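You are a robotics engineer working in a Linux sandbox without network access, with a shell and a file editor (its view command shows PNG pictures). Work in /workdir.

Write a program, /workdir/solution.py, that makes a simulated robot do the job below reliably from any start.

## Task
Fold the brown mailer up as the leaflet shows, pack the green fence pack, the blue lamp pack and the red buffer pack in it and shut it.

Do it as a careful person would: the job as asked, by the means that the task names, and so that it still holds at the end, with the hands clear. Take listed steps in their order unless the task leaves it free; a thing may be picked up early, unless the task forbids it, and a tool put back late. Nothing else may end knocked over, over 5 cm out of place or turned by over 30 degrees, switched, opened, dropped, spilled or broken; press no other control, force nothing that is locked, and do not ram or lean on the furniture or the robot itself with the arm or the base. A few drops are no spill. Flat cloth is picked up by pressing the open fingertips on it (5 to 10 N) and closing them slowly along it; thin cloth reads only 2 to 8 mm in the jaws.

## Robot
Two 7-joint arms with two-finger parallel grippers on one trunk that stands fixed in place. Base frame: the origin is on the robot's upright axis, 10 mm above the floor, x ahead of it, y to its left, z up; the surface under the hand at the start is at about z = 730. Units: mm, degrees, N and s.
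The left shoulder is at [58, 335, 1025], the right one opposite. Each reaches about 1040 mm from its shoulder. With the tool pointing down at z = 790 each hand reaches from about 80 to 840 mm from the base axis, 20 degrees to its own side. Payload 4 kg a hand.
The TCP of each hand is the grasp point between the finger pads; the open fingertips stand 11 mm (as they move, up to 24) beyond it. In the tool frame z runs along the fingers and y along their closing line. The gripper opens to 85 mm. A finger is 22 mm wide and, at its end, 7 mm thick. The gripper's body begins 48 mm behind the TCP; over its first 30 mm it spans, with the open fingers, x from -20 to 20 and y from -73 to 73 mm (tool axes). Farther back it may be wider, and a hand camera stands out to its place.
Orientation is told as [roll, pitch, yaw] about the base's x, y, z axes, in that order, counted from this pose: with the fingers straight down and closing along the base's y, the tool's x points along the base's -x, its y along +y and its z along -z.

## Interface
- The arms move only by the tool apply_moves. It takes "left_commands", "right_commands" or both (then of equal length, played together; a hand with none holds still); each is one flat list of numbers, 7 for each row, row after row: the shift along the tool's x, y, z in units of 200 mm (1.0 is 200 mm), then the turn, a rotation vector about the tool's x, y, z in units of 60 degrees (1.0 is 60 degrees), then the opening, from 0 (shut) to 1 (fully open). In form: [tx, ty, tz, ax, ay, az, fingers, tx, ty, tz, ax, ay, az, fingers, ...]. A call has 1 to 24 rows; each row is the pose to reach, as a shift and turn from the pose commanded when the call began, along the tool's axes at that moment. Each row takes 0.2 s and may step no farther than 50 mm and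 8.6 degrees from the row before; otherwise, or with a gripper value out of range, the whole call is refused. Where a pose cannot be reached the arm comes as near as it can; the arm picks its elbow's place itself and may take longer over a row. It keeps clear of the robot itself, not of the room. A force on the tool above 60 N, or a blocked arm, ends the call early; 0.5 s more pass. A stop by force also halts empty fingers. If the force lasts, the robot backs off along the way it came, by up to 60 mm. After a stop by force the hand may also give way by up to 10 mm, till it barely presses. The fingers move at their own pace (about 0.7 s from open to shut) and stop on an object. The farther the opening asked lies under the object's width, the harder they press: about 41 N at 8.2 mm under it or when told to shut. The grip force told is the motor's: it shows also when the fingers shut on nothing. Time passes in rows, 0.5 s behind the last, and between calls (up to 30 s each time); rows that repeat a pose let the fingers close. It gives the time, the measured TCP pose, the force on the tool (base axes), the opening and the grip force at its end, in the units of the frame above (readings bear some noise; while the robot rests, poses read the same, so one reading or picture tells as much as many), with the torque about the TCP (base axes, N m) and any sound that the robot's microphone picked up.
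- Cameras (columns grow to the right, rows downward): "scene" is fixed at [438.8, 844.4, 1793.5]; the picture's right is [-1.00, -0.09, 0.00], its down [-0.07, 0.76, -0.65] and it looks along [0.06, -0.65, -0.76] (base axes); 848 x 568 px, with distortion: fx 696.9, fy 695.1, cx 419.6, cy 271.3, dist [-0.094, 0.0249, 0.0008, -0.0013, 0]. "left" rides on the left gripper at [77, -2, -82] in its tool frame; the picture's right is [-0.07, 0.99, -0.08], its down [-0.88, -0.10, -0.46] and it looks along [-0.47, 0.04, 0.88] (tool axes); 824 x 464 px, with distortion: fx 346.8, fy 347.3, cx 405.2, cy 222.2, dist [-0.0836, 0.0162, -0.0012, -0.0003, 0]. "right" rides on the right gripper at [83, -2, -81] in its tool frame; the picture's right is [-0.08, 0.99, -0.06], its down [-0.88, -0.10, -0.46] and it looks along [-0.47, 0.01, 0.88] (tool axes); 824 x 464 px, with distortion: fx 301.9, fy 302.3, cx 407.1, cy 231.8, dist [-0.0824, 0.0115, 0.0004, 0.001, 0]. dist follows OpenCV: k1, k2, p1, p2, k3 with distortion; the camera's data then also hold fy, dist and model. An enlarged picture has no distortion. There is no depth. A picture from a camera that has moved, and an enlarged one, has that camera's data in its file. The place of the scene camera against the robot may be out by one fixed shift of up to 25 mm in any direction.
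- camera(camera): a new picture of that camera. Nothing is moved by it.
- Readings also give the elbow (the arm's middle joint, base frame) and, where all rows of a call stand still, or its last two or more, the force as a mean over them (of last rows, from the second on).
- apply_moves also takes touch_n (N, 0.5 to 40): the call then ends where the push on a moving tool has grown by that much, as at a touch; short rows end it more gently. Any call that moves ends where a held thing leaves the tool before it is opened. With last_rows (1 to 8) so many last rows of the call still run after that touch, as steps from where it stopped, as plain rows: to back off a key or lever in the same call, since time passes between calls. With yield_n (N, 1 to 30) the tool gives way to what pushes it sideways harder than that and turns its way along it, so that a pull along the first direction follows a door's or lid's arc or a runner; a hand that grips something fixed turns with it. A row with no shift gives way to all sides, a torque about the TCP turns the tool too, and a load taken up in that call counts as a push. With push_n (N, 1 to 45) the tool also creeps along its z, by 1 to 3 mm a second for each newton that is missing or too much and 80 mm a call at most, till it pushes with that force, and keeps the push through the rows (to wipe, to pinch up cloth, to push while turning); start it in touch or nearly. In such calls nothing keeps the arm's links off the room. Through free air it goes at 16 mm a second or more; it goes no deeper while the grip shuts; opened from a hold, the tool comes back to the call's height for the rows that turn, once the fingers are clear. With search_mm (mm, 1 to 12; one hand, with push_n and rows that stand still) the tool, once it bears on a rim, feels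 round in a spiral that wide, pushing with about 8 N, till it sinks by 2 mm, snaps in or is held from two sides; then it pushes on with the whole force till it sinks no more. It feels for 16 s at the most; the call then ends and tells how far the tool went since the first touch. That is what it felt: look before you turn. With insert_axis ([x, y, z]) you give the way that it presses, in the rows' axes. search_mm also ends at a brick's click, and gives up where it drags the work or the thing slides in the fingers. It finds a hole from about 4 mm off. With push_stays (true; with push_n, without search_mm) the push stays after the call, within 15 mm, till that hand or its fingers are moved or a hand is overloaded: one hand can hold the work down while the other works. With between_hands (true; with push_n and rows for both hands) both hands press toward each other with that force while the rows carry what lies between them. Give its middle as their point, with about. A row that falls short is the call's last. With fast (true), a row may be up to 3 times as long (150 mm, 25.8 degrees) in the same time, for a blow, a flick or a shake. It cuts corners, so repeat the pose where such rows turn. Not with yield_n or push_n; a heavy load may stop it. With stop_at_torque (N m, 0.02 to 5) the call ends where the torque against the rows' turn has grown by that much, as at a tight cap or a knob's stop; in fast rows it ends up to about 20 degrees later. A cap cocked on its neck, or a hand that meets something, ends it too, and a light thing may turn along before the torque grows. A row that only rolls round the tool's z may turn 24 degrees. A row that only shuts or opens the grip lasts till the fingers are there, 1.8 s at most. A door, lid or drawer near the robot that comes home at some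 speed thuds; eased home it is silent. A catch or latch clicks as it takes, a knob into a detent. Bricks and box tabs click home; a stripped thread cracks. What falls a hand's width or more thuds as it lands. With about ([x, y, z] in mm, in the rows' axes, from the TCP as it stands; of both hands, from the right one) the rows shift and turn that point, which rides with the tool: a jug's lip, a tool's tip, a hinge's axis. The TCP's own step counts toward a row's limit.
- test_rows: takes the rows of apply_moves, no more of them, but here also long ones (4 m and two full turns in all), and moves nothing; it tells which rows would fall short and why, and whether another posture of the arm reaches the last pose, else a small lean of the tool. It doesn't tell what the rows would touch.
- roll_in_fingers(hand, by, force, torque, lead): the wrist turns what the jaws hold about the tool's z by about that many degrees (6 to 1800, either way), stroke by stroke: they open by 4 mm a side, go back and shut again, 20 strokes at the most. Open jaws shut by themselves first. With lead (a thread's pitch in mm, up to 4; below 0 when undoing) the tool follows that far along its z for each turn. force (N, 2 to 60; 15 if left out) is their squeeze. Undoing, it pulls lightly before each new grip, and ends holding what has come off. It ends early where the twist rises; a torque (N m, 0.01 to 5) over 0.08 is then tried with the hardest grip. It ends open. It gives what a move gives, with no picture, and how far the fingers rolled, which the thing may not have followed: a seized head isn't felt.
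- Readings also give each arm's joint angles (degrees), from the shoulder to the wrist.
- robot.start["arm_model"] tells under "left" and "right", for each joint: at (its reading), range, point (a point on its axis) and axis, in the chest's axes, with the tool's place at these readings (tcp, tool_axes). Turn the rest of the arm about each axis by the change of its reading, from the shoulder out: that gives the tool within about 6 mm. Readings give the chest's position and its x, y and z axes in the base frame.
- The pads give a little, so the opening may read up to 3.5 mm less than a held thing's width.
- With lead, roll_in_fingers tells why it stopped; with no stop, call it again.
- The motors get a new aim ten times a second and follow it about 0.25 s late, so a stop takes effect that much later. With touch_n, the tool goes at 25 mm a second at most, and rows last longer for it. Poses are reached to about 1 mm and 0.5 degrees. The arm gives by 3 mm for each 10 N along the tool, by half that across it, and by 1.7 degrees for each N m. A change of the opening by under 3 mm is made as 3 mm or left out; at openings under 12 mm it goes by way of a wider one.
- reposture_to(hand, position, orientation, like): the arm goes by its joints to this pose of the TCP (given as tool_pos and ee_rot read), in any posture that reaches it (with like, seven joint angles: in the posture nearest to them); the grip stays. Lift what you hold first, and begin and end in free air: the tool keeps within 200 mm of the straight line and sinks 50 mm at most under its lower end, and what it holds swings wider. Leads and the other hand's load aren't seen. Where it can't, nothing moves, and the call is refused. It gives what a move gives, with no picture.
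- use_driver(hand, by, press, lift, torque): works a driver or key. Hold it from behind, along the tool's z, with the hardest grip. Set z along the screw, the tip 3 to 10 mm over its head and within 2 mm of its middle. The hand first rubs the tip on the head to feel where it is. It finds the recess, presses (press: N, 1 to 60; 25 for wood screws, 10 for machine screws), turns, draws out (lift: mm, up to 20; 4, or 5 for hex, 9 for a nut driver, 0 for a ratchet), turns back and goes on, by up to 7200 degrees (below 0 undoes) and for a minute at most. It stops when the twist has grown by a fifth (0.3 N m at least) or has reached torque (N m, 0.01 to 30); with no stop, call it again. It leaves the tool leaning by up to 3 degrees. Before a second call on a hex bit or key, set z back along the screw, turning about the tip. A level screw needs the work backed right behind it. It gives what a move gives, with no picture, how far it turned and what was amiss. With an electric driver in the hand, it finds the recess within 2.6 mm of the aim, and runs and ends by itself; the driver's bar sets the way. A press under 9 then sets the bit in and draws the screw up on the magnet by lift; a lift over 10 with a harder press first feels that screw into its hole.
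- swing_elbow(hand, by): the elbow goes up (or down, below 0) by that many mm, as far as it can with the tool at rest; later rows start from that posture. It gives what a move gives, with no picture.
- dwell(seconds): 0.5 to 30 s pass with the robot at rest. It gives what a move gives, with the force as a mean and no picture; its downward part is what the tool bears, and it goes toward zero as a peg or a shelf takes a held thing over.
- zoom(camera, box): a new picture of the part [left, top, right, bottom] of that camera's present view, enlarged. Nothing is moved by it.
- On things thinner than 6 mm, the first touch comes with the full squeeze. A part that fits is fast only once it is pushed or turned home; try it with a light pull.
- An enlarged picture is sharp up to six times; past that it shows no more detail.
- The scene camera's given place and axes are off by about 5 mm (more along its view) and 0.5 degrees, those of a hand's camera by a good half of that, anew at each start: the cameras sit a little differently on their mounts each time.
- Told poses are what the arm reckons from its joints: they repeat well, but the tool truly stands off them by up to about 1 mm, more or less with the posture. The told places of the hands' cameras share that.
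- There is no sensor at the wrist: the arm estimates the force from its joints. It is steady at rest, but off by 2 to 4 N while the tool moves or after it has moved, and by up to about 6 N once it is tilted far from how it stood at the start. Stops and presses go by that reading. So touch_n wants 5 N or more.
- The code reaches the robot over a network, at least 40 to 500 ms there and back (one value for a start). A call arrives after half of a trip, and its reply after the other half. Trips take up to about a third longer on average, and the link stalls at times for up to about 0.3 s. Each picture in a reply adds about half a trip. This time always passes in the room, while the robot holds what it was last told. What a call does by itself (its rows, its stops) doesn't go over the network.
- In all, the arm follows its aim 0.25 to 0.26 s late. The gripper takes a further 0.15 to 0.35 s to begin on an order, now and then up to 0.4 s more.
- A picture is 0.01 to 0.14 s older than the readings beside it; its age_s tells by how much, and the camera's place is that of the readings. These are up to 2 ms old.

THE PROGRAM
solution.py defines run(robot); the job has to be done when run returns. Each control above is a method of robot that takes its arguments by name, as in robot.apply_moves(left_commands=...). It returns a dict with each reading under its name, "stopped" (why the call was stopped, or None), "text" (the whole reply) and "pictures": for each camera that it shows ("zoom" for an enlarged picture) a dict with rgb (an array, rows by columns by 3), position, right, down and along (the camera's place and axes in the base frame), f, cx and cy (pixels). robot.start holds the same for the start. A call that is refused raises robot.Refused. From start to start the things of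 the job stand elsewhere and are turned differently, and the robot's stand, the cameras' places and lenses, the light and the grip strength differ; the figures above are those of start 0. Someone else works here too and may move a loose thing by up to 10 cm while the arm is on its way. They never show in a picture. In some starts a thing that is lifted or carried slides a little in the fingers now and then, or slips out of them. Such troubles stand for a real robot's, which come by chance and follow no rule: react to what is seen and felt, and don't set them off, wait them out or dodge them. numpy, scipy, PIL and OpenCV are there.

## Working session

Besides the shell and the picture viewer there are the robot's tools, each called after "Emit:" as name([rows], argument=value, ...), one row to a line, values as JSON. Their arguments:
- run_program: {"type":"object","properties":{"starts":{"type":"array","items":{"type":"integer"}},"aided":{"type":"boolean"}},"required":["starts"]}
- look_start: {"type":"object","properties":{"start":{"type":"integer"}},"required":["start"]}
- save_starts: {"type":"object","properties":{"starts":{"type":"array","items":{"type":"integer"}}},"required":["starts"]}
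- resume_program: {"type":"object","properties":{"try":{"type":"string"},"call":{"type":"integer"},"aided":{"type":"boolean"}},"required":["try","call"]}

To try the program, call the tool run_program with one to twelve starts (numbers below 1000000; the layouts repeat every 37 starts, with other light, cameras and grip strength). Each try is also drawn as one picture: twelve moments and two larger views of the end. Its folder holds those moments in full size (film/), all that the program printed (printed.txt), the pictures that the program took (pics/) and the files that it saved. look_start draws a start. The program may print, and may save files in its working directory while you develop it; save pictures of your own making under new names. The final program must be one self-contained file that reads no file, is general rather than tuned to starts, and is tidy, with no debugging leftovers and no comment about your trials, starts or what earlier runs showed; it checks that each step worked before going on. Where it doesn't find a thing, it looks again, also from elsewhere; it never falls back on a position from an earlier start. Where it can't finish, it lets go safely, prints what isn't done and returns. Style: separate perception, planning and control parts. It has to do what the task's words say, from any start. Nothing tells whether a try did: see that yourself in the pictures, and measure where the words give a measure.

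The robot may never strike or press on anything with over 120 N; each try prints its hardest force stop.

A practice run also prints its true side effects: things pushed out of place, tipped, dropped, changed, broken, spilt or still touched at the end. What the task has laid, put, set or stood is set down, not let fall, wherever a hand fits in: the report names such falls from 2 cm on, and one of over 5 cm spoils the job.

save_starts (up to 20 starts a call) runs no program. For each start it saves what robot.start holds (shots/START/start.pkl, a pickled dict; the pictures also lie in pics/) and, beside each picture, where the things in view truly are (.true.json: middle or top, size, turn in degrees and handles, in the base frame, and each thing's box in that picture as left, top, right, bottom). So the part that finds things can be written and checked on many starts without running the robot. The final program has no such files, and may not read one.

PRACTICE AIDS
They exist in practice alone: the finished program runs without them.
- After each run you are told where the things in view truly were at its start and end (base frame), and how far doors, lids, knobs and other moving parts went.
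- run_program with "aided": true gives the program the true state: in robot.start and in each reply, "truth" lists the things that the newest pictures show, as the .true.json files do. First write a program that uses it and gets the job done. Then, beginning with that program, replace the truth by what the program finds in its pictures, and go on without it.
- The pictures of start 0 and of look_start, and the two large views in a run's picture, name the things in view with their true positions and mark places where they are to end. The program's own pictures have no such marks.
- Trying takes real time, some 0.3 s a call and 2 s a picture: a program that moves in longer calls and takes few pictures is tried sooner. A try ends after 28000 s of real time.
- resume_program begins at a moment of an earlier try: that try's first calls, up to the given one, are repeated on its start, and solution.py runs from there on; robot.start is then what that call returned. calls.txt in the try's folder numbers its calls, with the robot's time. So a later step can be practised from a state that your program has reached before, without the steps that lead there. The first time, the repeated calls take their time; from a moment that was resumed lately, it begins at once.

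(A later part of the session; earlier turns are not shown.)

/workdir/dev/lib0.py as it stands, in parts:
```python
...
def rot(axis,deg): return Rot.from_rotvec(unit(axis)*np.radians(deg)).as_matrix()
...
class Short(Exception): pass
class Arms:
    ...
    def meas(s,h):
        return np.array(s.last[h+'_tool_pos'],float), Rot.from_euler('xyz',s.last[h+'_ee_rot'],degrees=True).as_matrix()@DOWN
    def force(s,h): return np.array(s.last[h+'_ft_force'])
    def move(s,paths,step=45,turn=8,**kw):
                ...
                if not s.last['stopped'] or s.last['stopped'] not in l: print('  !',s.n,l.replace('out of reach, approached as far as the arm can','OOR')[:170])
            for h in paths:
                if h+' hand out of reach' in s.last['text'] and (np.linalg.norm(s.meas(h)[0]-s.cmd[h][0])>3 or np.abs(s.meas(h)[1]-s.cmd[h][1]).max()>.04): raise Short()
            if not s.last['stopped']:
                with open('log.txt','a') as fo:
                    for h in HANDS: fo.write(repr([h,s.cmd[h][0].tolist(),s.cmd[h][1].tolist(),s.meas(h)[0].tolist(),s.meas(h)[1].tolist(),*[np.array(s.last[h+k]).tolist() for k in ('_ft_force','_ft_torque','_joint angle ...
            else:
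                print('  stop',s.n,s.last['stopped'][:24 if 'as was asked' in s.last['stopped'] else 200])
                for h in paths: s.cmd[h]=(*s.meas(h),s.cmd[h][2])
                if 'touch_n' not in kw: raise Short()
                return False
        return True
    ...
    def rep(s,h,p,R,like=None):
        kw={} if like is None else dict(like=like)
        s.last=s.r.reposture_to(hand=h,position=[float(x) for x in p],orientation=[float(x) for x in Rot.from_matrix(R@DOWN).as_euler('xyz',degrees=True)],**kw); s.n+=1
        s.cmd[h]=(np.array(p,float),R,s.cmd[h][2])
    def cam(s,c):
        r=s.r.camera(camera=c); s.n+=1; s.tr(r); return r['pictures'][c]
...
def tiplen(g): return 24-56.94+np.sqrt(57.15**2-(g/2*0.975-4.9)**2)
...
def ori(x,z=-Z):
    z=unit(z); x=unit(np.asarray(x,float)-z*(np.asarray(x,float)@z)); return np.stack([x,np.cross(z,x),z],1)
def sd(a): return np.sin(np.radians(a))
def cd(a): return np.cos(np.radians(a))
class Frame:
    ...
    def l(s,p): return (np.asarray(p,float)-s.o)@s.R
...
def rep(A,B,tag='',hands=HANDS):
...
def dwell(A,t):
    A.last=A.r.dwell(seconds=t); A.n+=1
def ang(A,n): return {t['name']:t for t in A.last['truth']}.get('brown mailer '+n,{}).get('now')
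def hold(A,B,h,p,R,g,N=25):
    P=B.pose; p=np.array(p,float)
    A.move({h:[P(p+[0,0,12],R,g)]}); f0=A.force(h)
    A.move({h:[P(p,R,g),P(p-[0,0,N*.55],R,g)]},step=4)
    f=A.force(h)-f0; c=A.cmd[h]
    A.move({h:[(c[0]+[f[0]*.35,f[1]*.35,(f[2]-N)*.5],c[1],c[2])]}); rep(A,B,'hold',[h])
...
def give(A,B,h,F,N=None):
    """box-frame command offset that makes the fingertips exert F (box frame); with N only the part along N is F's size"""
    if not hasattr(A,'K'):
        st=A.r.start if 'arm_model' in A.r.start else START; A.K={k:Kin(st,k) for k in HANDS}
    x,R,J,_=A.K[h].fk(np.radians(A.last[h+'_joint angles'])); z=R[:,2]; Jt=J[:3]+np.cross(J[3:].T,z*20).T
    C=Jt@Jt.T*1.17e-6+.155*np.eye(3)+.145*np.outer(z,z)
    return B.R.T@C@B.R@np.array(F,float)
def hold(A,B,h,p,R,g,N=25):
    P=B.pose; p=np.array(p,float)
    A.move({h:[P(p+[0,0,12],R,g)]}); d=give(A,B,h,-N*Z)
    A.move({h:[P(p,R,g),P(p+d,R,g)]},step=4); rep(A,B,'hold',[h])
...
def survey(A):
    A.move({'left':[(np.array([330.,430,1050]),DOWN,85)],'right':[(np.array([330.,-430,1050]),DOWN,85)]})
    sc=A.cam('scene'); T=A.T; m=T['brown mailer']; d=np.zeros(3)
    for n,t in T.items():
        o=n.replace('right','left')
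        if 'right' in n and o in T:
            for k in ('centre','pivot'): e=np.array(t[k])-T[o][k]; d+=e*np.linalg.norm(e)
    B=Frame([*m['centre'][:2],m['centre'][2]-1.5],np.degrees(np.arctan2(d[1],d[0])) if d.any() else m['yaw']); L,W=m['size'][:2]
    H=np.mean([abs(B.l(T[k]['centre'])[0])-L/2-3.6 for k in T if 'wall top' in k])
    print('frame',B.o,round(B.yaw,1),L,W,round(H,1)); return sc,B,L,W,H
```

Emit:
run_program(starts=[4,5,8,9,15,17,18], aided=true)

```text
start 4: the program ran to its end; ended at 31 s after 13 calls; force stops 0; side effects: parcel is still touched; picture: runs/024_start4/film.png
truly, at the start (base frame, mm): brown mailer middle [386.0, -65.0, 746.0], turned -79.0 degrees; green fence pack middle [320.0, 275.0, 753.0], turned -82.0 degrees; brown mailer inside top [391.0, -64.0, 748.0], turned -79.0 degrees; blue lamp pack middle [390.0, 289.0, 752.0], turned -79.0 degrees; red buffer pack middle [333.0, -420.0, 752.0], turned -64.0 degrees; brown mailer left lid wing middle [561.0, 91.0, 746.0], turned to 0.0 degrees (shut 90.0, open 0.0); brown mailer left back ear middle [459.0, 83.0, 746.0], turned to 0.0 degrees (shut 90.0, open 0.0); brown mailer right back ear middle [511.0, -174.0, 746.0], turned to 0.0 degrees (shut 90.0, open 0.0); red plug middle [619.0, 314.0, 751.0], turned 3.0 degrees; brown mailer left inner wall middle [344.0, 143.0, 746.0], turned to 0.0 degrees (shut 90.0, open 0.0); brown mailer right outer wall middle [414.0, -201.0, 746.0], turned to 0.0 degrees (shut 90.0, open 0.0); brown mailer left wall top middle [352.0, 107.0, 746.0], turned to 0.0 degrees (shut 90.0, open 0.0); brown mailer right wall top middle [421.0, -238.0, 746.0], turned to 0.0 degrees (shut 90.0, open 0.0); brown mailer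 right lid wing middle [608.0, -142.0, 746.0], turned to 0.0 degrees (shut 90.0, open 0.0); brown mailer left outer wall middle [359.0, 71.0, 746.0], turned to 0.0 degrees (shut 90.0, open 0.0); brown mailer right inner wall middle [428.0, -274.0, 746.0], turned to 0.0 degrees (shut 90.0, open 0.0)
truly, at the end (base frame, mm): brown mailer middle [391.0, -69.0, 746.0], turned -77.0 degrees; green fence pack middle [320.0, 275.0, 753.0], turned -82.0 degrees; brown mailer inside top [395.0, -68.0, 748.0], turned -77.0 degrees; blue lamp pack middle [390.0, 289.0, 752.0], turned -79.0 degrees; red buffer pack middle [333.0, -420.0, 752.0], turned -64.0 degrees; brown mailer back wall middle [490.0, -46.0, 746.0], turned to 0.0 degrees (shut 90.0, open 0.0); brown mailer left back ear middle [459.0, 81.0, 746.0], turned to 0.0 degrees (shut 90.0, open 0.0); brown mailer left outer wall middle [359.0, 66.0, 746.0], turned to 0.0 degrees (shut 90.0, open 0.0); brown mailer front wall middle [292.0, -93.0, 746.0], turned to 0.0 degrees (shut 90.0, open 0.0); brown mailer right front ear middle [323.0, -220.0, 746.0], turned to 0.0 degrees (shut 90.0, open 0.0); brown mailer left wall top middle [351.0, 102.0, 746.0], turned to -0.0 degrees (shut 90.0, open 0.0); brown mailer lid middle [588.0, -24.0, 746.0], turned to -0.0 degrees (shut 90.0, open 0.0); brown mailer right back ear middle [518.0, -175.0, 746.0], turned to 0.0 degrees (shut 90.0, open 0.0); brown mailer right outer wall middle [422.0, -205.0, 746.0], turned to 0.0 degrees (shut 90.0, open 0.0); brown mailer left front ear middle [263.0, 36.0, 746.0], turned to -0.0 degrees (shut 90.0, open 0.0); brown mailer left lid wing middle [561.0, 92.0, 746.0], turned to 0.0 degrees (shut 90.0, open 0.0)
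truly, parts that move: brown mailer left lid wing turns from 90 (shut) to 0 (open) degrees: 0 at the start, 0 to 0 on the way, 0 at the end; brown mailer left back ear turns from 90 (shut) to 0 (open) degrees: 0 at the start, 0 to 0 on the way, 0 at the end; brown mailer right back ear turns from 90 (shut) to 0 (open) degrees: 0 at the start, 0 to 0 on the way, 0 at the end; brown mailer left inner wall turns from 90 (shut) to 0 (open) degrees: 0 at the start, 0 to 0 on the way, 0 at the end; brown mailer right outer wall turns from 90 (shut) to 0 (open) degrees: 0 at the start, 0 to 0 on the way, 0 at the end; brown mailer left wall top turns from 90 (shut) to 0 (open) degrees: 0 at the start, 0 to 0 on the way, -0 at the end; brown mailer right wall top turns from 90 (shut) to 0 (open) degrees: 0 at the start, 0 to 0 on the way, -0 at the end; brown mailer right lid wing turns from 90 (shut) to 0 (open) degrees: 0 at the start, 0 to 0 on the way, 0 at the end
frame [386.  -65.  744.5] -78.6 209.0 136.0 68.4
8 hold: L[-23.8 43.6 0.6] f[-10 0 30] box[2 1 2]-0/0
11 arc: L[-22.7 45.3 0.6] f[-11 2 28] R[ 60.3 -70.9 59.6] f[ 1 -2 -1] box[5 4 2]2/0
0.0
  ! 13 right hand OOR: row 3 (row 3: joint 4 at its end (1 is at the shoulder); short by 12.0 mm and 5.0 degrees)
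SHORT

start 5: the program ran to its end; ended at 57 s after 19 calls; force stops 7, the hardest at 84 N; side effects: parcel is still touched; parcel front is still touched; picture: runs/024_start5/film.png
truly, at the start (base frame, mm): brown mailer middle [404.0, -86.0, 732.0], turned -95.0 degrees; green fence pack middle [350.0, -455.0, 740.0], turned -73.0 degrees; brown mailer inside top [408.0, -86.0, 734.0], turned -95.0 degrees; blue lamp pack middle [286.0, 231.0, 739.0], turned -61.0 degrees; red buffer pack middle [393.0, 263.0, 739.0], turned -80.0 degrees; brown mailer right back ear middle [496.0, -229.0, 732.0], turned to 0.0 degrees (shut 90.0, open 0.0); brown mailer left inner wall middle [426.0, 147.0, 732.0], turned to 0.0 degrees (shut 90.0, open 0.0); brown mailer right outer wall middle [390.0, -233.0, 732.0], turned to 0.0 degrees (shut 90.0, open 0.0); brown mailer right lid wing middle [603.0, -232.0, 732.0], turned to 0.0 degrees (shut 90.0, open 0.0); brown mailer left wall top middle [422.0, 104.0, 732.0], turned to 0.0 degrees (shut 90.0, open 0.0); blue plug middle [447.0, 350.0, 737.0], turned 66.0 degrees; brown mailer right wall top middle [386.0, -276.0, 732.0], turned to 0.0 degrees (shut 90.0, open 0.0); brown mailer back wall middle [510.0, -96.0, 732.0], turned to -0.0 degrees (shut 90.0, open 0.0); red plug middle [539.0, 376.0, 737.0], turned -175.0 degrees; brown mailer right inner wall middle [382.0, -319.0, 732.0], turned to 0.0 degrees (shut 90.0, open 0.0); brown mailer left outer wall middle [418.0, 61.0, 732.0], turned to 0.0 degrees (shut 90.0, open 0.0)
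truly, at the end (base frame, mm): brown mailer middle [416.0, -118.0, 732.0], turned -99.0 degrees; green fence pack middle [350.0, -455.0, 740.0], turned -73.0 degrees; brown mailer inside top [420.0, -118.0, 734.0], turned -99.0 degrees; blue lamp pack middle [286.0, 231.0, 739.0], turned -61.0 degrees; red buffer pack middle [393.0, 263.0, 739.0], turned -80.0 degrees; brown mailer back wall middle [521.0, -134.0, 732.0], turned to 0.0 degrees (shut 90.0, open 0.0); brown mailer left front ear middle [333.0, 30.0, 732.0], turned to 0.1 degrees (shut 90.0, open 0.0); brown mailer left outer wall middle [439.0, 28.0, 732.0], turned to 0.0 degrees (shut 90.0, open 0.0); brown mailer front wall middle [311.0, -102.0, 732.0], turned to -0.0 degrees (shut 90.0, open 0.0); brown mailer left wall top middle [445.0, 71.0, 732.0], turned to 0.0 degrees (shut 90.0, open 0.0); brown mailer left back ear middle [540.0, -2.0, 732.0], turned to 0.1 degrees (shut 90.0, open 0.0); brown mailer right back ear middle [500.0, -266.0, 732.0], turned to 0.1 degrees (shut 90.0, open 0.0); brown mailer lid middle [625.0, -150.0, 732.0], turned to -0.0 degrees (shut 90.0, open 0.0); brown mailer left inner wall middle [452.0, 114.0, 733.0], turned to 0.0 degrees (shut 90.0, open 0.0); brown mailer right outer wall middle [394.0, -264.0, 732.0], turned to 0.0 degrees (shut 90.0, open 0.0); brown mailer left lid wing middle [645.0, -25.0, 732.0], turned to 0.0 degrees (shut 90.0, open 0.0)
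truly, parts that move: brown mailer right back ear turns from 90 (shut) to 0 (open) degrees: 0 at the start, 0 to 0.1 on the way, 0.1 at the end; brown mailer left inner wall turns from 90 (shut) to 0 (open) degrees: 0 at the start, 0 to 0 on the way, 0 at the end; brown mailer right outer wall turns from 90 (shut) to 0 (open) degrees: 0 at the start, 0 to 0.1 on the way, 0 at the end; brown mailer right lid wing turns from 90 (shut) to 0 (open) degrees: 0 at the start, 0 to 0 on the way, 0 at the end; brown mailer left wall top turns from 90 (shut) to 0 (open) degrees: 0 at the start, 0 to 0 on the way, 0 at the end; brown mailer right wall top turns from 90 (shut) to 0 (open) degrees: 0 at the start, 0 to 0 on the way, 0 at the end; brown mailer back wall turns from 90 (shut) to 0 (open) degrees: -0 at the start, -0 to -0 on the way, 0 at the end; brown mailer right inner wall turns from 90 (shut) to 0 (open) degrees: 0 at the start, 0 to 0 on the way, 0 at the end
frame [404.  -86.  730.5] 0.0 214.0 132.0 -92.6
8 hold: L[-23.8 45.9 -0. ] f[-8 -7 27] box[2 2 2]-95/0
  ! 11 stops so far: 1, the hardest at 84 N
  stop 11 stopped in row 7 (right hand): the force on the tool passed its limit at 84 N (the readings are from after the stop) (hand on the other arm); the commanded pose is now the measured one
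11 arc: L[-22.2 47.7 2.9] f[2 1 6] R[64.2 31.3 3.6] f[ 0 -2 5] box[3 3 2]-95/0
  ! 12 stops so far: 2, the hardest at 84 N
  stop 12 stopped in row 7 (right hand): the force on the tool passed its limit at 67 N (the readings are from after the stop) (hand on the other arm); the commanded pose is now the measured one
0.0
  ! 13 stops so far: 3, the hardest at 84 N
  stop 13 stopped in row 6 (right hand): the force on the tool passed its limit at 70 N (the readings are from after the stop); the commanded pose is now the measured one
  ! 14 stops so far: 4, the hardest at 84 N
  stop 14 stopped in row 3 (right hand): the force on the tool passed its limit at 79 N (the readings are from after the stop); the commanded pose is now the measured one
  ! 16 stops so far: 5, the hardest at 84 N
  stop 16 stopped in row 3 (right hand): the force on the tool passed its limit at 74 N (the readings are from after the stop); the commanded pose is now the measured one
16 90 -0.0 Ft -0.0 -0.0
  ! 17 stops so far: 6, the hardest at 84 N
  stop 17 stopped in row 3 (right hand): the force on the tool passed its limit at 73 N (the readings are from after the stop); the commanded pose is now the measured one
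  ! 19 stops so far: 7, the hardest at 84 N
  stop 19 stopped in row 4 (right hand): the force on the tool passed its limit at 77 N (the readings are from after the stop); the commanded pose is now the measured one
19 142 -0.0 Ft -0.0 -0.0

start 8: the program ran to its end; ended at 27 s after 12 calls; force stops 0; side effects: parcel is still touched; picture: runs/024_start8/film.png
truly, at the start (base frame, mm): brown mailer middle [447.0, 47.0, 735.0], turned -96.0 degrees; green fence pack middle [403.0, 382.0, 742.0], turned -77.0 degrees; brown mailer inside top [451.0, 46.0, 736.0], turned -96.0 degrees; blue lamp pack middle [432.0, -298.0, 742.0], turned -91.0 degrees; red buffer pack middle [292.0, 401.0, 742.0], turned -83.0 degrees; brown mailer right back ear middle [528.0, -94.0, 735.0], turned to 0.0 degrees (shut 90.0, open 0.0); brown mailer right lid wing middle [623.0, -92.0, 735.0], turned to 0.0 degrees (shut 90.0, open 0.0); brown mailer right outer wall middle [434.0, -94.0, 735.0], turned to 0.0 degrees (shut 90.0, open 0.0); brown mailer right wall top middle [430.0, -131.0, 735.0], turned to 0.0 degrees (shut 90.0, open 0.0); brown mailer back wall middle [542.0, 38.0, 735.0], turned to -0.0 degrees (shut 90.0, open 0.0); brown mailer right inner wall middle [427.0, -166.0, 735.0], turned to 0.0 degrees (shut 90.0, open 0.0); brown mailer lid middle [635.0, 29.0, 735.0], turned to -0.0 degrees (shut 90.0, open 0.0); brown mailer left inner wall middle [468.0, 260.0, 735.0], turned to 0.0 degrees (shut 90.0, open 0.0); brown mailer left wall top middle [464.0, 224.0, 735.0], turned to 0.0 degrees (shut 90.0, open 0.0); brown mailer right front ear middle [341.0, -76.0, 735.0], turned to -0.0 degrees (shut 90.0, open 0.0); brown mailer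 left outer wall middle [461.0, 188.0, 735.0], turned to 0.0 degrees (shut 90.0, open 0.0)
truly, at the end (base frame, mm): brown mailer middle [451.0, 40.0, 735.0], turned -93.0 degrees; green fence pack middle [403.0, 382.0, 742.0], turned -77.0 degrees; brown mailer inside top [455.0, 39.0, 736.0], turned -93.0 degrees; blue lamp pack middle [432.0, -298.0, 742.0], turned -91.0 degrees; red buffer pack middle [292.0, 401.0, 742.0], turned -83.0 degrees; brown mailer back wall middle [546.0, 35.0, 735.0], turned to 0.0 degrees (shut 90.0, open 0.0); brown mailer left back ear middle [550.0, 168.0, 735.0], turned to 0.1 degrees (shut 90.0, open 0.0); brown mailer front wall middle [356.0, 44.0, 735.0], turned to 0.0 degrees (shut 90.0, open 0.0); brown mailer left outer wall middle [457.0, 181.0, 735.0], turned to 0.3 degrees (shut 90.0, open 0.0); brown mailer right front ear middle [351.0, -89.0, 735.0], turned to 0.3 degrees (shut 90.0, open 0.0); brown mailer lid middle [639.0, 31.0, 735.0], turned to -0.0 degrees (shut 90.0, open 0.0); brown mailer left wall top middle [459.0, 217.0, 735.0], turned to -0.0 degrees (shut 90.0, open 0.0); brown mailer right back ear middle [538.0, -97.0, 735.0], turned to 0.0 degrees (shut 90.0, open 0.0); brown mailer right outer wall middle [444.0, -102.0, 735.0], turned to 0.1 degrees (shut 90.0, open 0.0); brown mailer left front ear middle [363.0, 176.0, 735.0], turned to 0.2 degrees (shut 90.0, open 0.0); brown mailer left lid wing middle [645.0, 152.0, 735.0], turned to 0.0 degrees (shut 90.0, open 0.0)
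truly, parts that move: brown mailer right back ear turns from 90 (shut) to 0 (open) degrees: 0 at the start, 0 to 0 on the way, 0 at the end; brown mailer right lid wing turns from 90 (shut) to 0 (open) degrees: 0 at the start, 0 to 0 on the way, 0 at the end; brown mailer right outer wall turns from 90 (shut) to 0 (open) degrees: 0 at the start, 0 to 0.1 on the way, 0.1 at the end; brown mailer right wall top turns from 90 (shut) to 0 (open) degrees: 0 at the start, 0 to 0 on the way, -0 at the end; brown mailer back wall turns from 90 (shut) to 0 (open) degrees: -0 at the start, -0 to -0 on the way, 0 at the end; brown mailer right inner wall turns from 90 (shut) to 0 (open) degrees: 0 at the start, 0 to 0 on the way, 0 at the end; brown mailer lid turns from 90 (shut) to 0 (open) degrees: -0 at the start, -0 to -0 on the way, -0 at the end; brown mailer left inner wall turns from 90 (shut) to 0 (open) degrees: 0 at the start, 0 to 0 on the way, 0 at the end
frame [447.   47.  733.5] -95.5 216.0 124.0 66.7
7 hold: L[-21.8 44.4 1.7] f[-11 -1 24] box[0 0 1]-0/0
10 arc: L[-19.9 44.8 -0.2] f[-9 3 19] R[ 63.3 -64.5 54.6] f[2 1 0] box[7 5 1]3/0
0.0
  ! 12 right hand OOR: row 5 (row 5: the arm would meet the robot's body; short by 22.0 mm and 1.0 degrees)
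SHORT

start 9: the program ran to its end; ended at 28 s after 12 calls; force stops 0; side effects: parcel is still touched; picture: runs/024_start9/film.png
truly, at the start (base frame, mm): brown mailer middle [433.0, -39.0, 738.0], turned -85.0 degrees; green fence pack middle [469.0, 331.0, 745.0], turned 71.0 degrees; brown mailer inside top [437.0, -38.0, 739.0], turned -85.0 degrees; blue lamp pack middle [371.0, 307.0, 744.0], turned 68.0 degrees; red buffer pack middle [390.0, -352.0, 745.0], turned -97.0 degrees; brown mailer left inner wall middle [412.0, 185.0, 738.0], turned to 0.0 degrees (shut 90.0, open 0.0); brown mailer left wall top middle [416.0, 145.0, 738.0], turned to 0.0 degrees (shut 90.0, open 0.0); brown mailer left back ear middle [523.0, 105.0, 738.0], turned to 0.0 degrees (shut 90.0, open 0.0); brown mailer left outer wall middle [420.0, 105.0, 738.0], turned to 0.0 degrees (shut 90.0, open 0.0); blue plug middle [547.0, 411.0, 743.0], turned 113.0 degrees; red plug middle [591.0, 391.0, 743.0], turned 88.0 degrees; brown mailer right outer wall middle [445.0, -183.0, 738.0], turned to 0.0 degrees (shut 90.0, open 0.0); brown mailer right wall top middle [449.0, -223.0, 738.0], turned to 0.0 degrees (shut 90.0, open 0.0); brown mailer left lid wing middle [628.0, 104.0, 738.0], turned to 0.0 degrees (shut 90.0, open 0.0); brown mailer right back ear middle [547.0, -163.0, 738.0], turned to 0.0 degrees (shut 90.0, open 0.0); yellow plug middle [580.0, 432.0, 743.0], turned -49.0 degrees
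truly, at the end (base frame, mm): brown mailer middle [437.0, -44.0, 738.0], turned -83.0 degrees; green fence pack middle [469.0, 331.0, 745.0], turned 71.0 degrees; brown mailer inside top [441.0, -43.0, 739.0], turned -83.0 degrees; blue lamp pack middle [371.0, 307.0, 744.0], turned 68.0 degrees; red buffer pack middle [390.0, -352.0, 745.0], turned -97.0 degrees; brown mailer back wall middle [540.0, -31.0, 738.0], turned to 0.0 degrees (shut 90.0, open 0.0); brown mailer left back ear middle [522.0, 102.0, 738.0], turned to 0.0 degrees (shut 90.0, open 0.0); brown mailer left outer wall middle [419.0, 99.0, 738.0], turned to 0.0 degrees (shut 90.0, open 0.0); brown mailer front wall middle [333.0, -57.0, 738.0], turned to 0.2 degrees (shut 90.0, open 0.0); brown mailer right front ear middle [351.0, -190.0, 738.0], turned to 0.0 degrees (shut 90.0, open 0.0); brown mailer lid middle [642.0, -18.0, 738.0], turned to -0.0 degrees (shut 90.0, open 0.0); brown mailer left wall top middle [414.0, 139.0, 738.0], turned to -0.0 degrees (shut 90.0, open 0.0); brown mailer right back ear middle [555.0, -165.0, 738.0], turned to 0.0 degrees (shut 90.0, open 0.0); brown mailer right outer wall middle [455.0, -187.0, 738.0], turned to 0.0 degrees (shut 90.0, open 0.0); brown mailer left front ear middle [318.0, 77.0, 738.0], turned to 0.0 degrees (shut 90.0, open 0.0); brown mailer left lid wing middle [627.0, 105.0, 738.0], turned to 0.0 degrees (shut 90.0, open 0.0)
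truly, parts that move: brown mailer left inner wall turns from 90 (shut) to 0 (open) degrees: 0 at the start, 0 to 0 on the way, 0 at the end; brown mailer left wall top turns from 90 (shut) to 0 (open) degrees: 0 at the start, 0 to 0 on the way, -0 at the end; brown mailer left back ear turns from 90 (shut) to 0 (open) degrees: 0 at the start, 0 to 0 on the way, 0 at the end; brown mailer left outer wall turns from 90 (shut) to 0 (open) degrees: 0 at the start, 0 to 0 on the way, 0 at the end; brown mailer right outer wall turns from 90 (shut) to 0 (open) degrees: 0 at the start, 0 to 0 on the way, 0 at the end; brown mailer right wall top turns from 90 (shut) to 0 (open) degrees: 0 at the start, 0 to 0 on the way, -0 at the end; brown mailer left lid wing turns from 90 (shut) to 0 (open) degrees: 0 at the start, 0 to 0 on the way, 0 at the end; brown mailer right back ear turns from 90 (shut) to 0 (open) degrees: 0 at the start, 0 to 0 on the way, 0 at the end
frame [433.  -39.  736.5] -84.8 215.0 135.0 73.6
7 hold: L[-22.7 44.2 -0.4] f[-12 1 26] box[2 0 2]-0/0
10 arc: L[-21.5 46. -0.8] f[-10 4 25] R[ 60.6 -71.4 65.3] f[ 0 0 -2] box[5 4 2]2/0
0.2
  ! 12 right hand OOR: row 4 (row 4: joint 4 at its end (1 is at the shoulder); short by 3.0 mm and 1.0 degrees)
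SHORT

start 15: the program ran to its end; ended at 31 s after 13 calls; force stops 0; side effects: parcel is still touched; picture: runs/024_start15/film.png
truly, at the start (base frame, mm): brown mailer middle [508.0, -9.0, 744.0], turned -111.0 degrees; green fence pack middle [467.0, -374.0, 751.0], turned 99.0 degrees; brown mailer inside top [512.0, -10.0, 746.0], turned -111.0 degrees; blue lamp pack middle [510.0, 301.0, 750.0], turned -112.0 degrees; red buffer pack middle [408.0, 262.0, 751.0], turned 72.0 degrees; brown mailer left front ear middle [465.0, 155.0, 744.0], turned to -0.0 degrees (shut 90.0, open 0.0); brown mailer left wall top middle [578.0, 172.0, 744.0], turned to 0.0 degrees (shut 90.0, open 0.0); brown mailer left outer wall middle [563.0, 133.0, 744.0], turned to 0.0 degrees (shut 90.0, open 0.0); brown mailer left inner wall middle [592.0, 211.0, 744.0], turned to 0.0 degrees (shut 90.0, open 0.0); brown mailer right outer wall middle [454.0, -151.0, 744.0], turned to -0.0 degrees (shut 90.0, open 0.0); brown mailer right wall top middle [439.0, -190.0, 744.0], turned to 0.0 degrees (shut 90.0, open 0.0); brown mailer right front ear middle [366.0, -102.0, 744.0], turned to -0.0 degrees (shut 90.0, open 0.0); brown mailer right inner wall middle [424.0, -229.0, 744.0], turned to 0.0 degrees (shut 90.0, open 0.0); brown mailer left back ear middle [650.0, 84.0, 744.0], turned to 0.0 degrees (shut 90.0, open 0.0); brown mailer right back ear middle [552.0, -173.0, 744.0], turned to 0.0 degrees (shut 90.0, open 0.0); brown mailer front wall middle [414.0, 27.0, 744.0], turned to 0.0 degrees (shut 90.0, open 0.0)
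truly, at the end (base frame, mm): brown mailer middle [510.0, -17.0, 744.0], turned -109.0 degrees; green fence pack middle [467.0, -374.0, 751.0], turned 99.0 degrees; brown mailer inside top [514.0, -18.0, 746.0], turned -109.0 degrees; blue lamp pack middle [510.0, 301.0, 750.0], turned -112.0 degrees; red buffer pack middle [408.0, 262.0, 751.0], turned 72.0 degrees; brown mailer back wall middle [606.0, -49.0, 744.0], turned to 0.0 degrees (shut 90.0, open 0.0); brown mailer front wall middle [415.0, 15.0, 749.0], turned to 6.5 degrees (shut 90.0, open 0.0); brown mailer left back ear middle [648.0, 82.0, 744.0], turned to 0.0 degrees (shut 90.0, open 0.0); brown mailer left outer wall middle [558.0, 127.0, 744.0], turned to 0.3 degrees (shut 90.0, open 0.0); brown mailer right front ear middle [372.0, -116.0, 748.0], turned to 0.0 degrees (shut 90.0, open 0.0); brown mailer lid middle [700.0, -81.0, 744.0], turned to -0.0 degrees (shut 90.0, open 0.0); brown mailer left wall top middle [572.0, 167.0, 745.0], turned to -0.0 degrees (shut 90.0, open 0.0); brown mailer right back ear middle [561.0, -179.0, 744.0], turned to 0.1 degrees (shut 90.0, open 0.0); brown mailer left front ear middle [460.0, 145.0, 748.0], turned to -0.0 degrees (shut 90.0, open 0.0); brown mailer right outer wall middle [462.0, -161.0, 744.0], turned to 0.2 degrees (shut 90.0, open 0.0); brown mailer left lid wing middle [742.0, 43.0, 744.0], turned to 0.0 degrees (shut 90.0, open 0.0)
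truly, parts that move: brown mailer left front ear turns from 90 (shut) to 0 (open) degrees: -0 at the start, -0 to -0 on the way, -0 at the end; brown mailer left wall top turns from 90 (shut) to 0 (open) degrees: 0 at the start, 0 to 0 on the way, -0 at the end; brown mailer left outer wall turns from 90 (shut) to 0 (open) degrees: 0 at the start, 0 to 0.3 on the way, 0.3 at the end; brown mailer left inner wall turns from 90 (shut) to 0 (open) degrees: 0 at the start, 0 to 0 on the way, 0 at the end; brown mailer right outer wall turns from 90 (shut) to 0 (open) degrees: -0 at the start, -0 to 0.2 on the way, 0.2 at the end; brown mailer right wall top turns from 90 (shut) to 0 (open) degrees: 0 at the start, 0 to 0 on the way, -0 at the end; brown mailer right front ear turns from 90 (shut) to 0 (open) degrees: -0 at the start, -0 to -0 on the way, 0 at the end; brown mailer right inner wall turns from 90 (shut) to 0 (open) degrees: 0 at the start, 0 to 0 on the way, 0 at the end
frame [508.   -9.  742.5] -111.0 225.0 124.0 77.6
8 hold: L[-24. 44.2 0.5] f[-10 1 25] box[0 0 1]0/0
11 arc: L[-20.9 45.8 -0.4] f[-7 6 23] R[ 63.6 -64.6 66.3] f[0 0 0] box[6 6 1]2/0 F=6
6.5
  ! 13 right hand OOR: row 6 (row 6: the arm would meet the robot's body; short by 26.0 mm and 1.0 degrees)
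SHORT

start 17: the program ran to its end; ended at 8 s after 3 calls; force stops 0; side effects: none; picture: runs/024_start17/film.png
truly, at the start (base frame, mm): brown mailer middle [382.0, -165.0, 734.0], turned -80.0 degrees; green fence pack middle [392.0, 198.0, 741.0], turned -137.0 degrees; brown mailer inside top [386.0, -164.0, 735.0], turned -80.0 degrees; blue lamp pack middle [318.0, -463.0, 741.0], turned 86.0 degrees; red buffer pack middle [503.0, 160.0, 740.0], turned 79.0 degrees; brown mailer right wall top middle [413.0, -335.0, 734.0], turned to 0.0 degrees (shut 90.0, open 0.0); brown mailer left inner wall middle [345.0, 41.0, 734.0], turned to 0.0 degrees (shut 90.0, open 0.0); brown mailer right outer wall middle [406.0, -299.0, 734.0], turned to -0.0 degrees (shut 90.0, open 0.0); brown mailer right inner wall middle [419.0, -370.0, 734.0], turned to 0.0 degrees (shut 90.0, open 0.0); brown mailer left back ear middle [451.0, -23.0, 734.0], turned to 0.0 degrees (shut 90.0, open 0.0); brown mailer right back ear middle [496.0, -273.0, 734.0], turned to 0.0 degrees (shut 90.0, open 0.0); brown mailer left wall top middle [351.0, 5.0, 734.0], turned to 0.0 degrees (shut 90.0, open 0.0); brown mailer left lid wing middle [545.0, -17.0, 734.0], turned to 0.0 degrees (shut 90.0, open 0.0); brown mailer left outer wall middle [358.0, -31.0, 734.0], turned to -0.0 degrees (shut 90.0, open 0.0); brown mailer right front ear middle [313.0, -306.0, 734.0], turned to -0.0 degrees (shut 90.0, open 0.0); blue plug middle [597.0, 247.0, 739.0], turned 43.0 degrees
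truly, at the end (base frame, mm): brown mailer middle [382.0, -165.0, 734.0], turned -80.0 degrees; green fence pack middle [392.0, 198.0, 741.0], turned -137.0 degrees; brown mailer inside top [386.0, -164.0, 735.0], turned -80.0 degrees; red buffer pack middle [503.0, 160.0, 740.0], turned 79.0 degrees; brown mailer left front ear middle [268.0, -56.0, 734.0], turned to -0.0 degrees (shut 90.0, open 0.0); brown mailer right back ear middle [496.0, -273.0, 734.0], turned to 0.0 degrees (shut 90.0, open 0.0); brown mailer right lid wing middle [587.0, -246.0, 734.0], turned to 0.0 degrees (shut 90.0, open 0.0); brown mailer left wall top middle [351.0, 5.0, 734.0], turned to 0.0 degrees (shut 90.0, open 0.0); brown mailer left inner wall middle [345.0, 41.0, 734.0], turned to 0.0 degrees (shut 90.0, open 0.0); brown mailer left outer wall middle [358.0, -31.0, 734.0], turned to -0.0 degrees (shut 90.0, open 0.0); brown mailer back wall middle [475.0, -148.0, 734.0], turned to -0.0 degrees (shut 90.0, open 0.0); brown mailer lid middle [566.0, -131.0, 734.0], turned to -0.0 degrees (shut 90.0, open 0.0); brown mailer right outer wall middle [406.0, -299.0, 734.0], turned to -0.0 degrees (shut 90.0, open 0.0); brown mailer right wall top middle [413.0, -335.0, 734.0], turned to 0.0 degrees (shut 90.0, open 0.0); brown mailer right inner wall middle [419.0, -370.0, 734.0], turned to 0.0 degrees (shut 90.0, open 0.0); brown mailer front wall middle [290.0, -181.0, 734.0], turned to 0.0 degrees (shut 90.0, open 0.0)
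truly, parts that move: brown mailer right wall top turns from 90 (shut) to 0 (open) degrees: 0 at the start, 0 to 0 on the way, 0 at the end; brown mailer left inner wall turns from 90 (shut) to 0 (open) degrees: 0 at the start, 0 to 0 on the way, 0 at the end; brown mailer right outer wall turns from 90 (shut) to 0 (open) degrees: -0 at the start, -0 to -0 on the way, -0 at the end; brown mailer right inner wall turns from 90 (shut) to 0 (open) degrees: 0 at the start, 0 to 0 on the way, 0 at the end; brown mailer left back ear turns from 90 (shut) to 0 (open) degrees: 0 at the start, 0 to 0 on the way, 0 at the end; brown mailer right back ear turns from 90 (shut) to 0 (open) degrees: 0 at the start, 0 to 0 on the way, 0 at the end; brown mailer left wall top turns from 90 (shut) to 0 (open) degrees: 0 at the start, 0 to 0 on the way, 0 at the end; brown mailer left lid wing turns from 90 (shut) to 0 (open) degrees: 0 at the start, 0 to 0 on the way, 0 at the end
frame [ 382.  -165.   732.5] 0.0 205.0 122.0 -75.1
  ! 3 left hand OOR: row 17 (row 17: joint 6, 7 at its end (1 is at the shoulder); short by 11.0 mm and 3.0 degrees)
SHORT

start 18: the program ran to its end; ended at 7 s after 3 calls; force stops 0; side effects: none; picture: runs/024_start18/film.png
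truly, at the start (base frame, mm): brown mailer middle [437.0, -91.0, 749.0], turned -95.0 degrees; green fence pack middle [337.0, 229.0, 756.0], turned -86.0 degrees; brown mailer inside top [441.0, -91.0, 751.0], turned -95.0 degrees; blue lamp pack middle [434.0, -432.0, 756.0], turned -85.0 degrees; red buffer pack middle [431.0, 244.0, 756.0], turned -56.0 degrees; brown mailer left inner wall middle [456.0, 140.0, 749.0], turned to 0.0 degrees (shut 90.0, open 0.0); brown mailer left wall top middle [452.0, 98.0, 749.0], turned to 0.0 degrees (shut 90.0, open 0.0); brown mailer left outer wall middle [449.0, 55.0, 749.0], turned to 0.0 degrees (shut 90.0, open 0.0); brown mailer right back ear middle [531.0, -232.0, 749.0], turned to 0.0 degrees (shut 90.0, open 0.0); brown mailer right outer wall middle [425.0, -237.0, 749.0], turned to 0.0 degrees (shut 90.0, open 0.0); brown mailer right wall top middle [422.0, -280.0, 749.0], turned to 0.0 degrees (shut 90.0, open 0.0); brown mailer left front ear middle [342.0, 50.0, 749.0], turned to -0.0 degrees (shut 90.0, open 0.0); brown mailer right inner wall middle [418.0, -322.0, 749.0], turned to 0.0 degrees (shut 90.0, open 0.0); brown mailer left back ear middle [553.0, 33.0, 749.0], turned to 0.0 degrees (shut 90.0, open 0.0); brown mailer right lid wing middle [639.0, -233.0, 749.0], turned to 0.0 degrees (shut 90.0, open 0.0); brown mailer right front ear middle [321.0, -215.0, 749.0], turned to -0.0 degrees (shut 90.0, open 0.0)
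truly, at the end (base frame, mm): brown mailer middle [437.0, -91.0, 749.0], turned -95.0 degrees; green fence pack middle [337.0, 229.0, 756.0], turned -86.0 degrees; brown mailer inside top [441.0, -91.0, 751.0], turned -95.0 degrees; blue lamp pack middle [434.0, -432.0, 756.0], turned -85.0 degrees; red buffer pack middle [431.0, 244.0, 756.0], turned -56.0 degrees; brown mailer left front ear middle [342.0, 50.0, 749.0], turned to -0.0 degrees (shut 90.0, open 0.0); brown mailer right back ear middle [531.0, -232.0, 749.0], turned to 0.0 degrees (shut 90.0, open 0.0); brown mailer back wall middle [544.0, -100.0, 749.0], turned to -0.0 degrees (shut 90.0, open 0.0); brown mailer right lid wing middle [639.0, -233.0, 749.0], turned to 0.0 degrees (shut 90.0, open 0.0); brown mailer right outer wall middle [425.0, -237.0, 749.0], turned to 0.0 degrees (shut 90.0, open 0.0); brown mailer lid middle [649.0, -108.0, 749.0], turned to 0.0 degrees (shut 90.0, open 0.0); brown mailer left outer wall middle [449.0, 55.0, 749.0], turned to 0.0 degrees (shut 90.0, open 0.0); brown mailer left wall top middle [452.0, 98.0, 749.0], turned to 0.0 degrees (shut 90.0, open 0.0); brown mailer front wall middle [331.0, -82.0, 749.0], turned to 0.0 degrees (shut 90.0, open 0.0); brown mailer right wall top middle [422.0, -280.0, 749.0], turned to 0.0 degrees (shut 90.0, open 0.0); brown mailer left inner wall middle [456.0, 140.0, 749.0], turned to 0.0 degrees (shut 90.0, open 0.0)
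truly, parts that move: brown mailer left inner wall turns from 90 (shut) to 0 (open) degrees: 0 at the start, 0 to 0 on the way, 0 at the end; brown mailer left wall top turns from 90 (shut) to 0 (open) degrees: 0 at the start, 0 to 0 on the way, 0 at the end; brown mailer left outer wall turns from 90 (shut) to 0 (open) degrees: 0 at the start, 0 to 0 on the way, 0 at the end; brown mailer right back ear turns from 90 (shut) to 0 (open) degrees: 0 at the start, 0 to 0 on the way, 0 at the end; brown mailer right outer wall turns from 90 (shut) to 0 (open) degrees: 0 at the start, 0 to 0 on the way, 0 at the end; brown mailer right wall top turns from 90 (shut) to 0 (open) degrees: 0 at the start, 0 to 0 on the way, 0 at the end; brown mailer left front ear turns from 90 (shut) to 0 (open) degrees: -0 at the start, -0 to -0 on the way, -0 at the end; brown mailer right inner wall turns from 90 (shut) to 0 (open) degrees: 0 at the start, 0 to 0 on the way, 0 at the end
frame [437.  -91.  747.5] 0.0 212.0 134.0 -94.6
  ! 3 left hand OOR: row 16 (row 16: joint 6, 7 at its end (1 is at the shoulder); short by 7.0 mm and 3.0 degrees)
SHORT
```

```bash
cd /workdir
python3 - <<'X'
s=open('dev/lib0.py').read()
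s=s.replace("np.degrees(np.arctan2(d[1],d[0]))); L,W=m['size'][:2]","np.degrees(np.arctan2(d[1],d[0])) if d.any() else m['yaw']); L,W=m['size'][:2]")
s=s.replace("""                for h in paths: s.cmd[h]=(*s.meas(h),s.cmd[h][2])
                return False""","""                for h in paths: s.cmd[h]=(*s.meas(h),s.cmd[h][2])
                if 'touch_n' not in kw: raise Short()
                return False""")
open('dev/lib0.py','w').write(s)
X
cat > dev/e.py <<'X'
def run(robot):
    A=Arms(robot); sc,B,L,W,H=survey(A)
    P=B.pose; R=ori(-U); u=50; ve=-W/2-H; RL=rot(U,-12)@ori(V); h='right'
    A.move({'right':[P([200,ve,150],R,0),P([u,ve-10,100],R,0)],'left':[P([-150,0,150],ori(U),85),P([-100,0,100],RL,85)]})
    A.move({'left':[P([0,40,40],RL,85)]}); A.cam('right')
    hold(A,B,'left',[0,40,5],RL,85,38)
    off=R.T@(V*7); G=lambda f: give(A,B,h,f); E=np.array([u,ve,0.]); F=17
    A.move({h:[P(E-V*9+Z*8,R,0,off)]}); f0=A.force(h)@B.R
    def at(): return B.l(A.meas(h)[0]+A.meas(h)[1]@(off+[0,0,tiplen(0)]))
    dn=G(-3*Z)
    A.move({h:[P(E+V*k+dn,R,0,off) for k in (-7,-4,-2,0)]+[P(E+dn+G(V*F),R,0,off)]},step=3); rep(A,B,'push')
    C=at(); r=-C[1]-W/2+1
    arc=lambda a,r: np.array([u,1-W/2-r*cd(a),r*sd(a)])
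    A.move({h:[P(arc(a,r)+G(rot(U,-a)@[0,F,7*min(1,a/19)]),R,0,off) for a in (0,2,5,9,14,20,27,34,41,48,55,62,69,76,83,90)]}); dwell(A,10); rep(A,B,'arc')
    A.move({h:[P(arc(a,r+d),R,0,off) for a,d in ((83,0),(76,2),(72,6),(72,30))]},step=8); print(ang(A,'front wall'))
X
dev/mk
```

```text
(no output)
```

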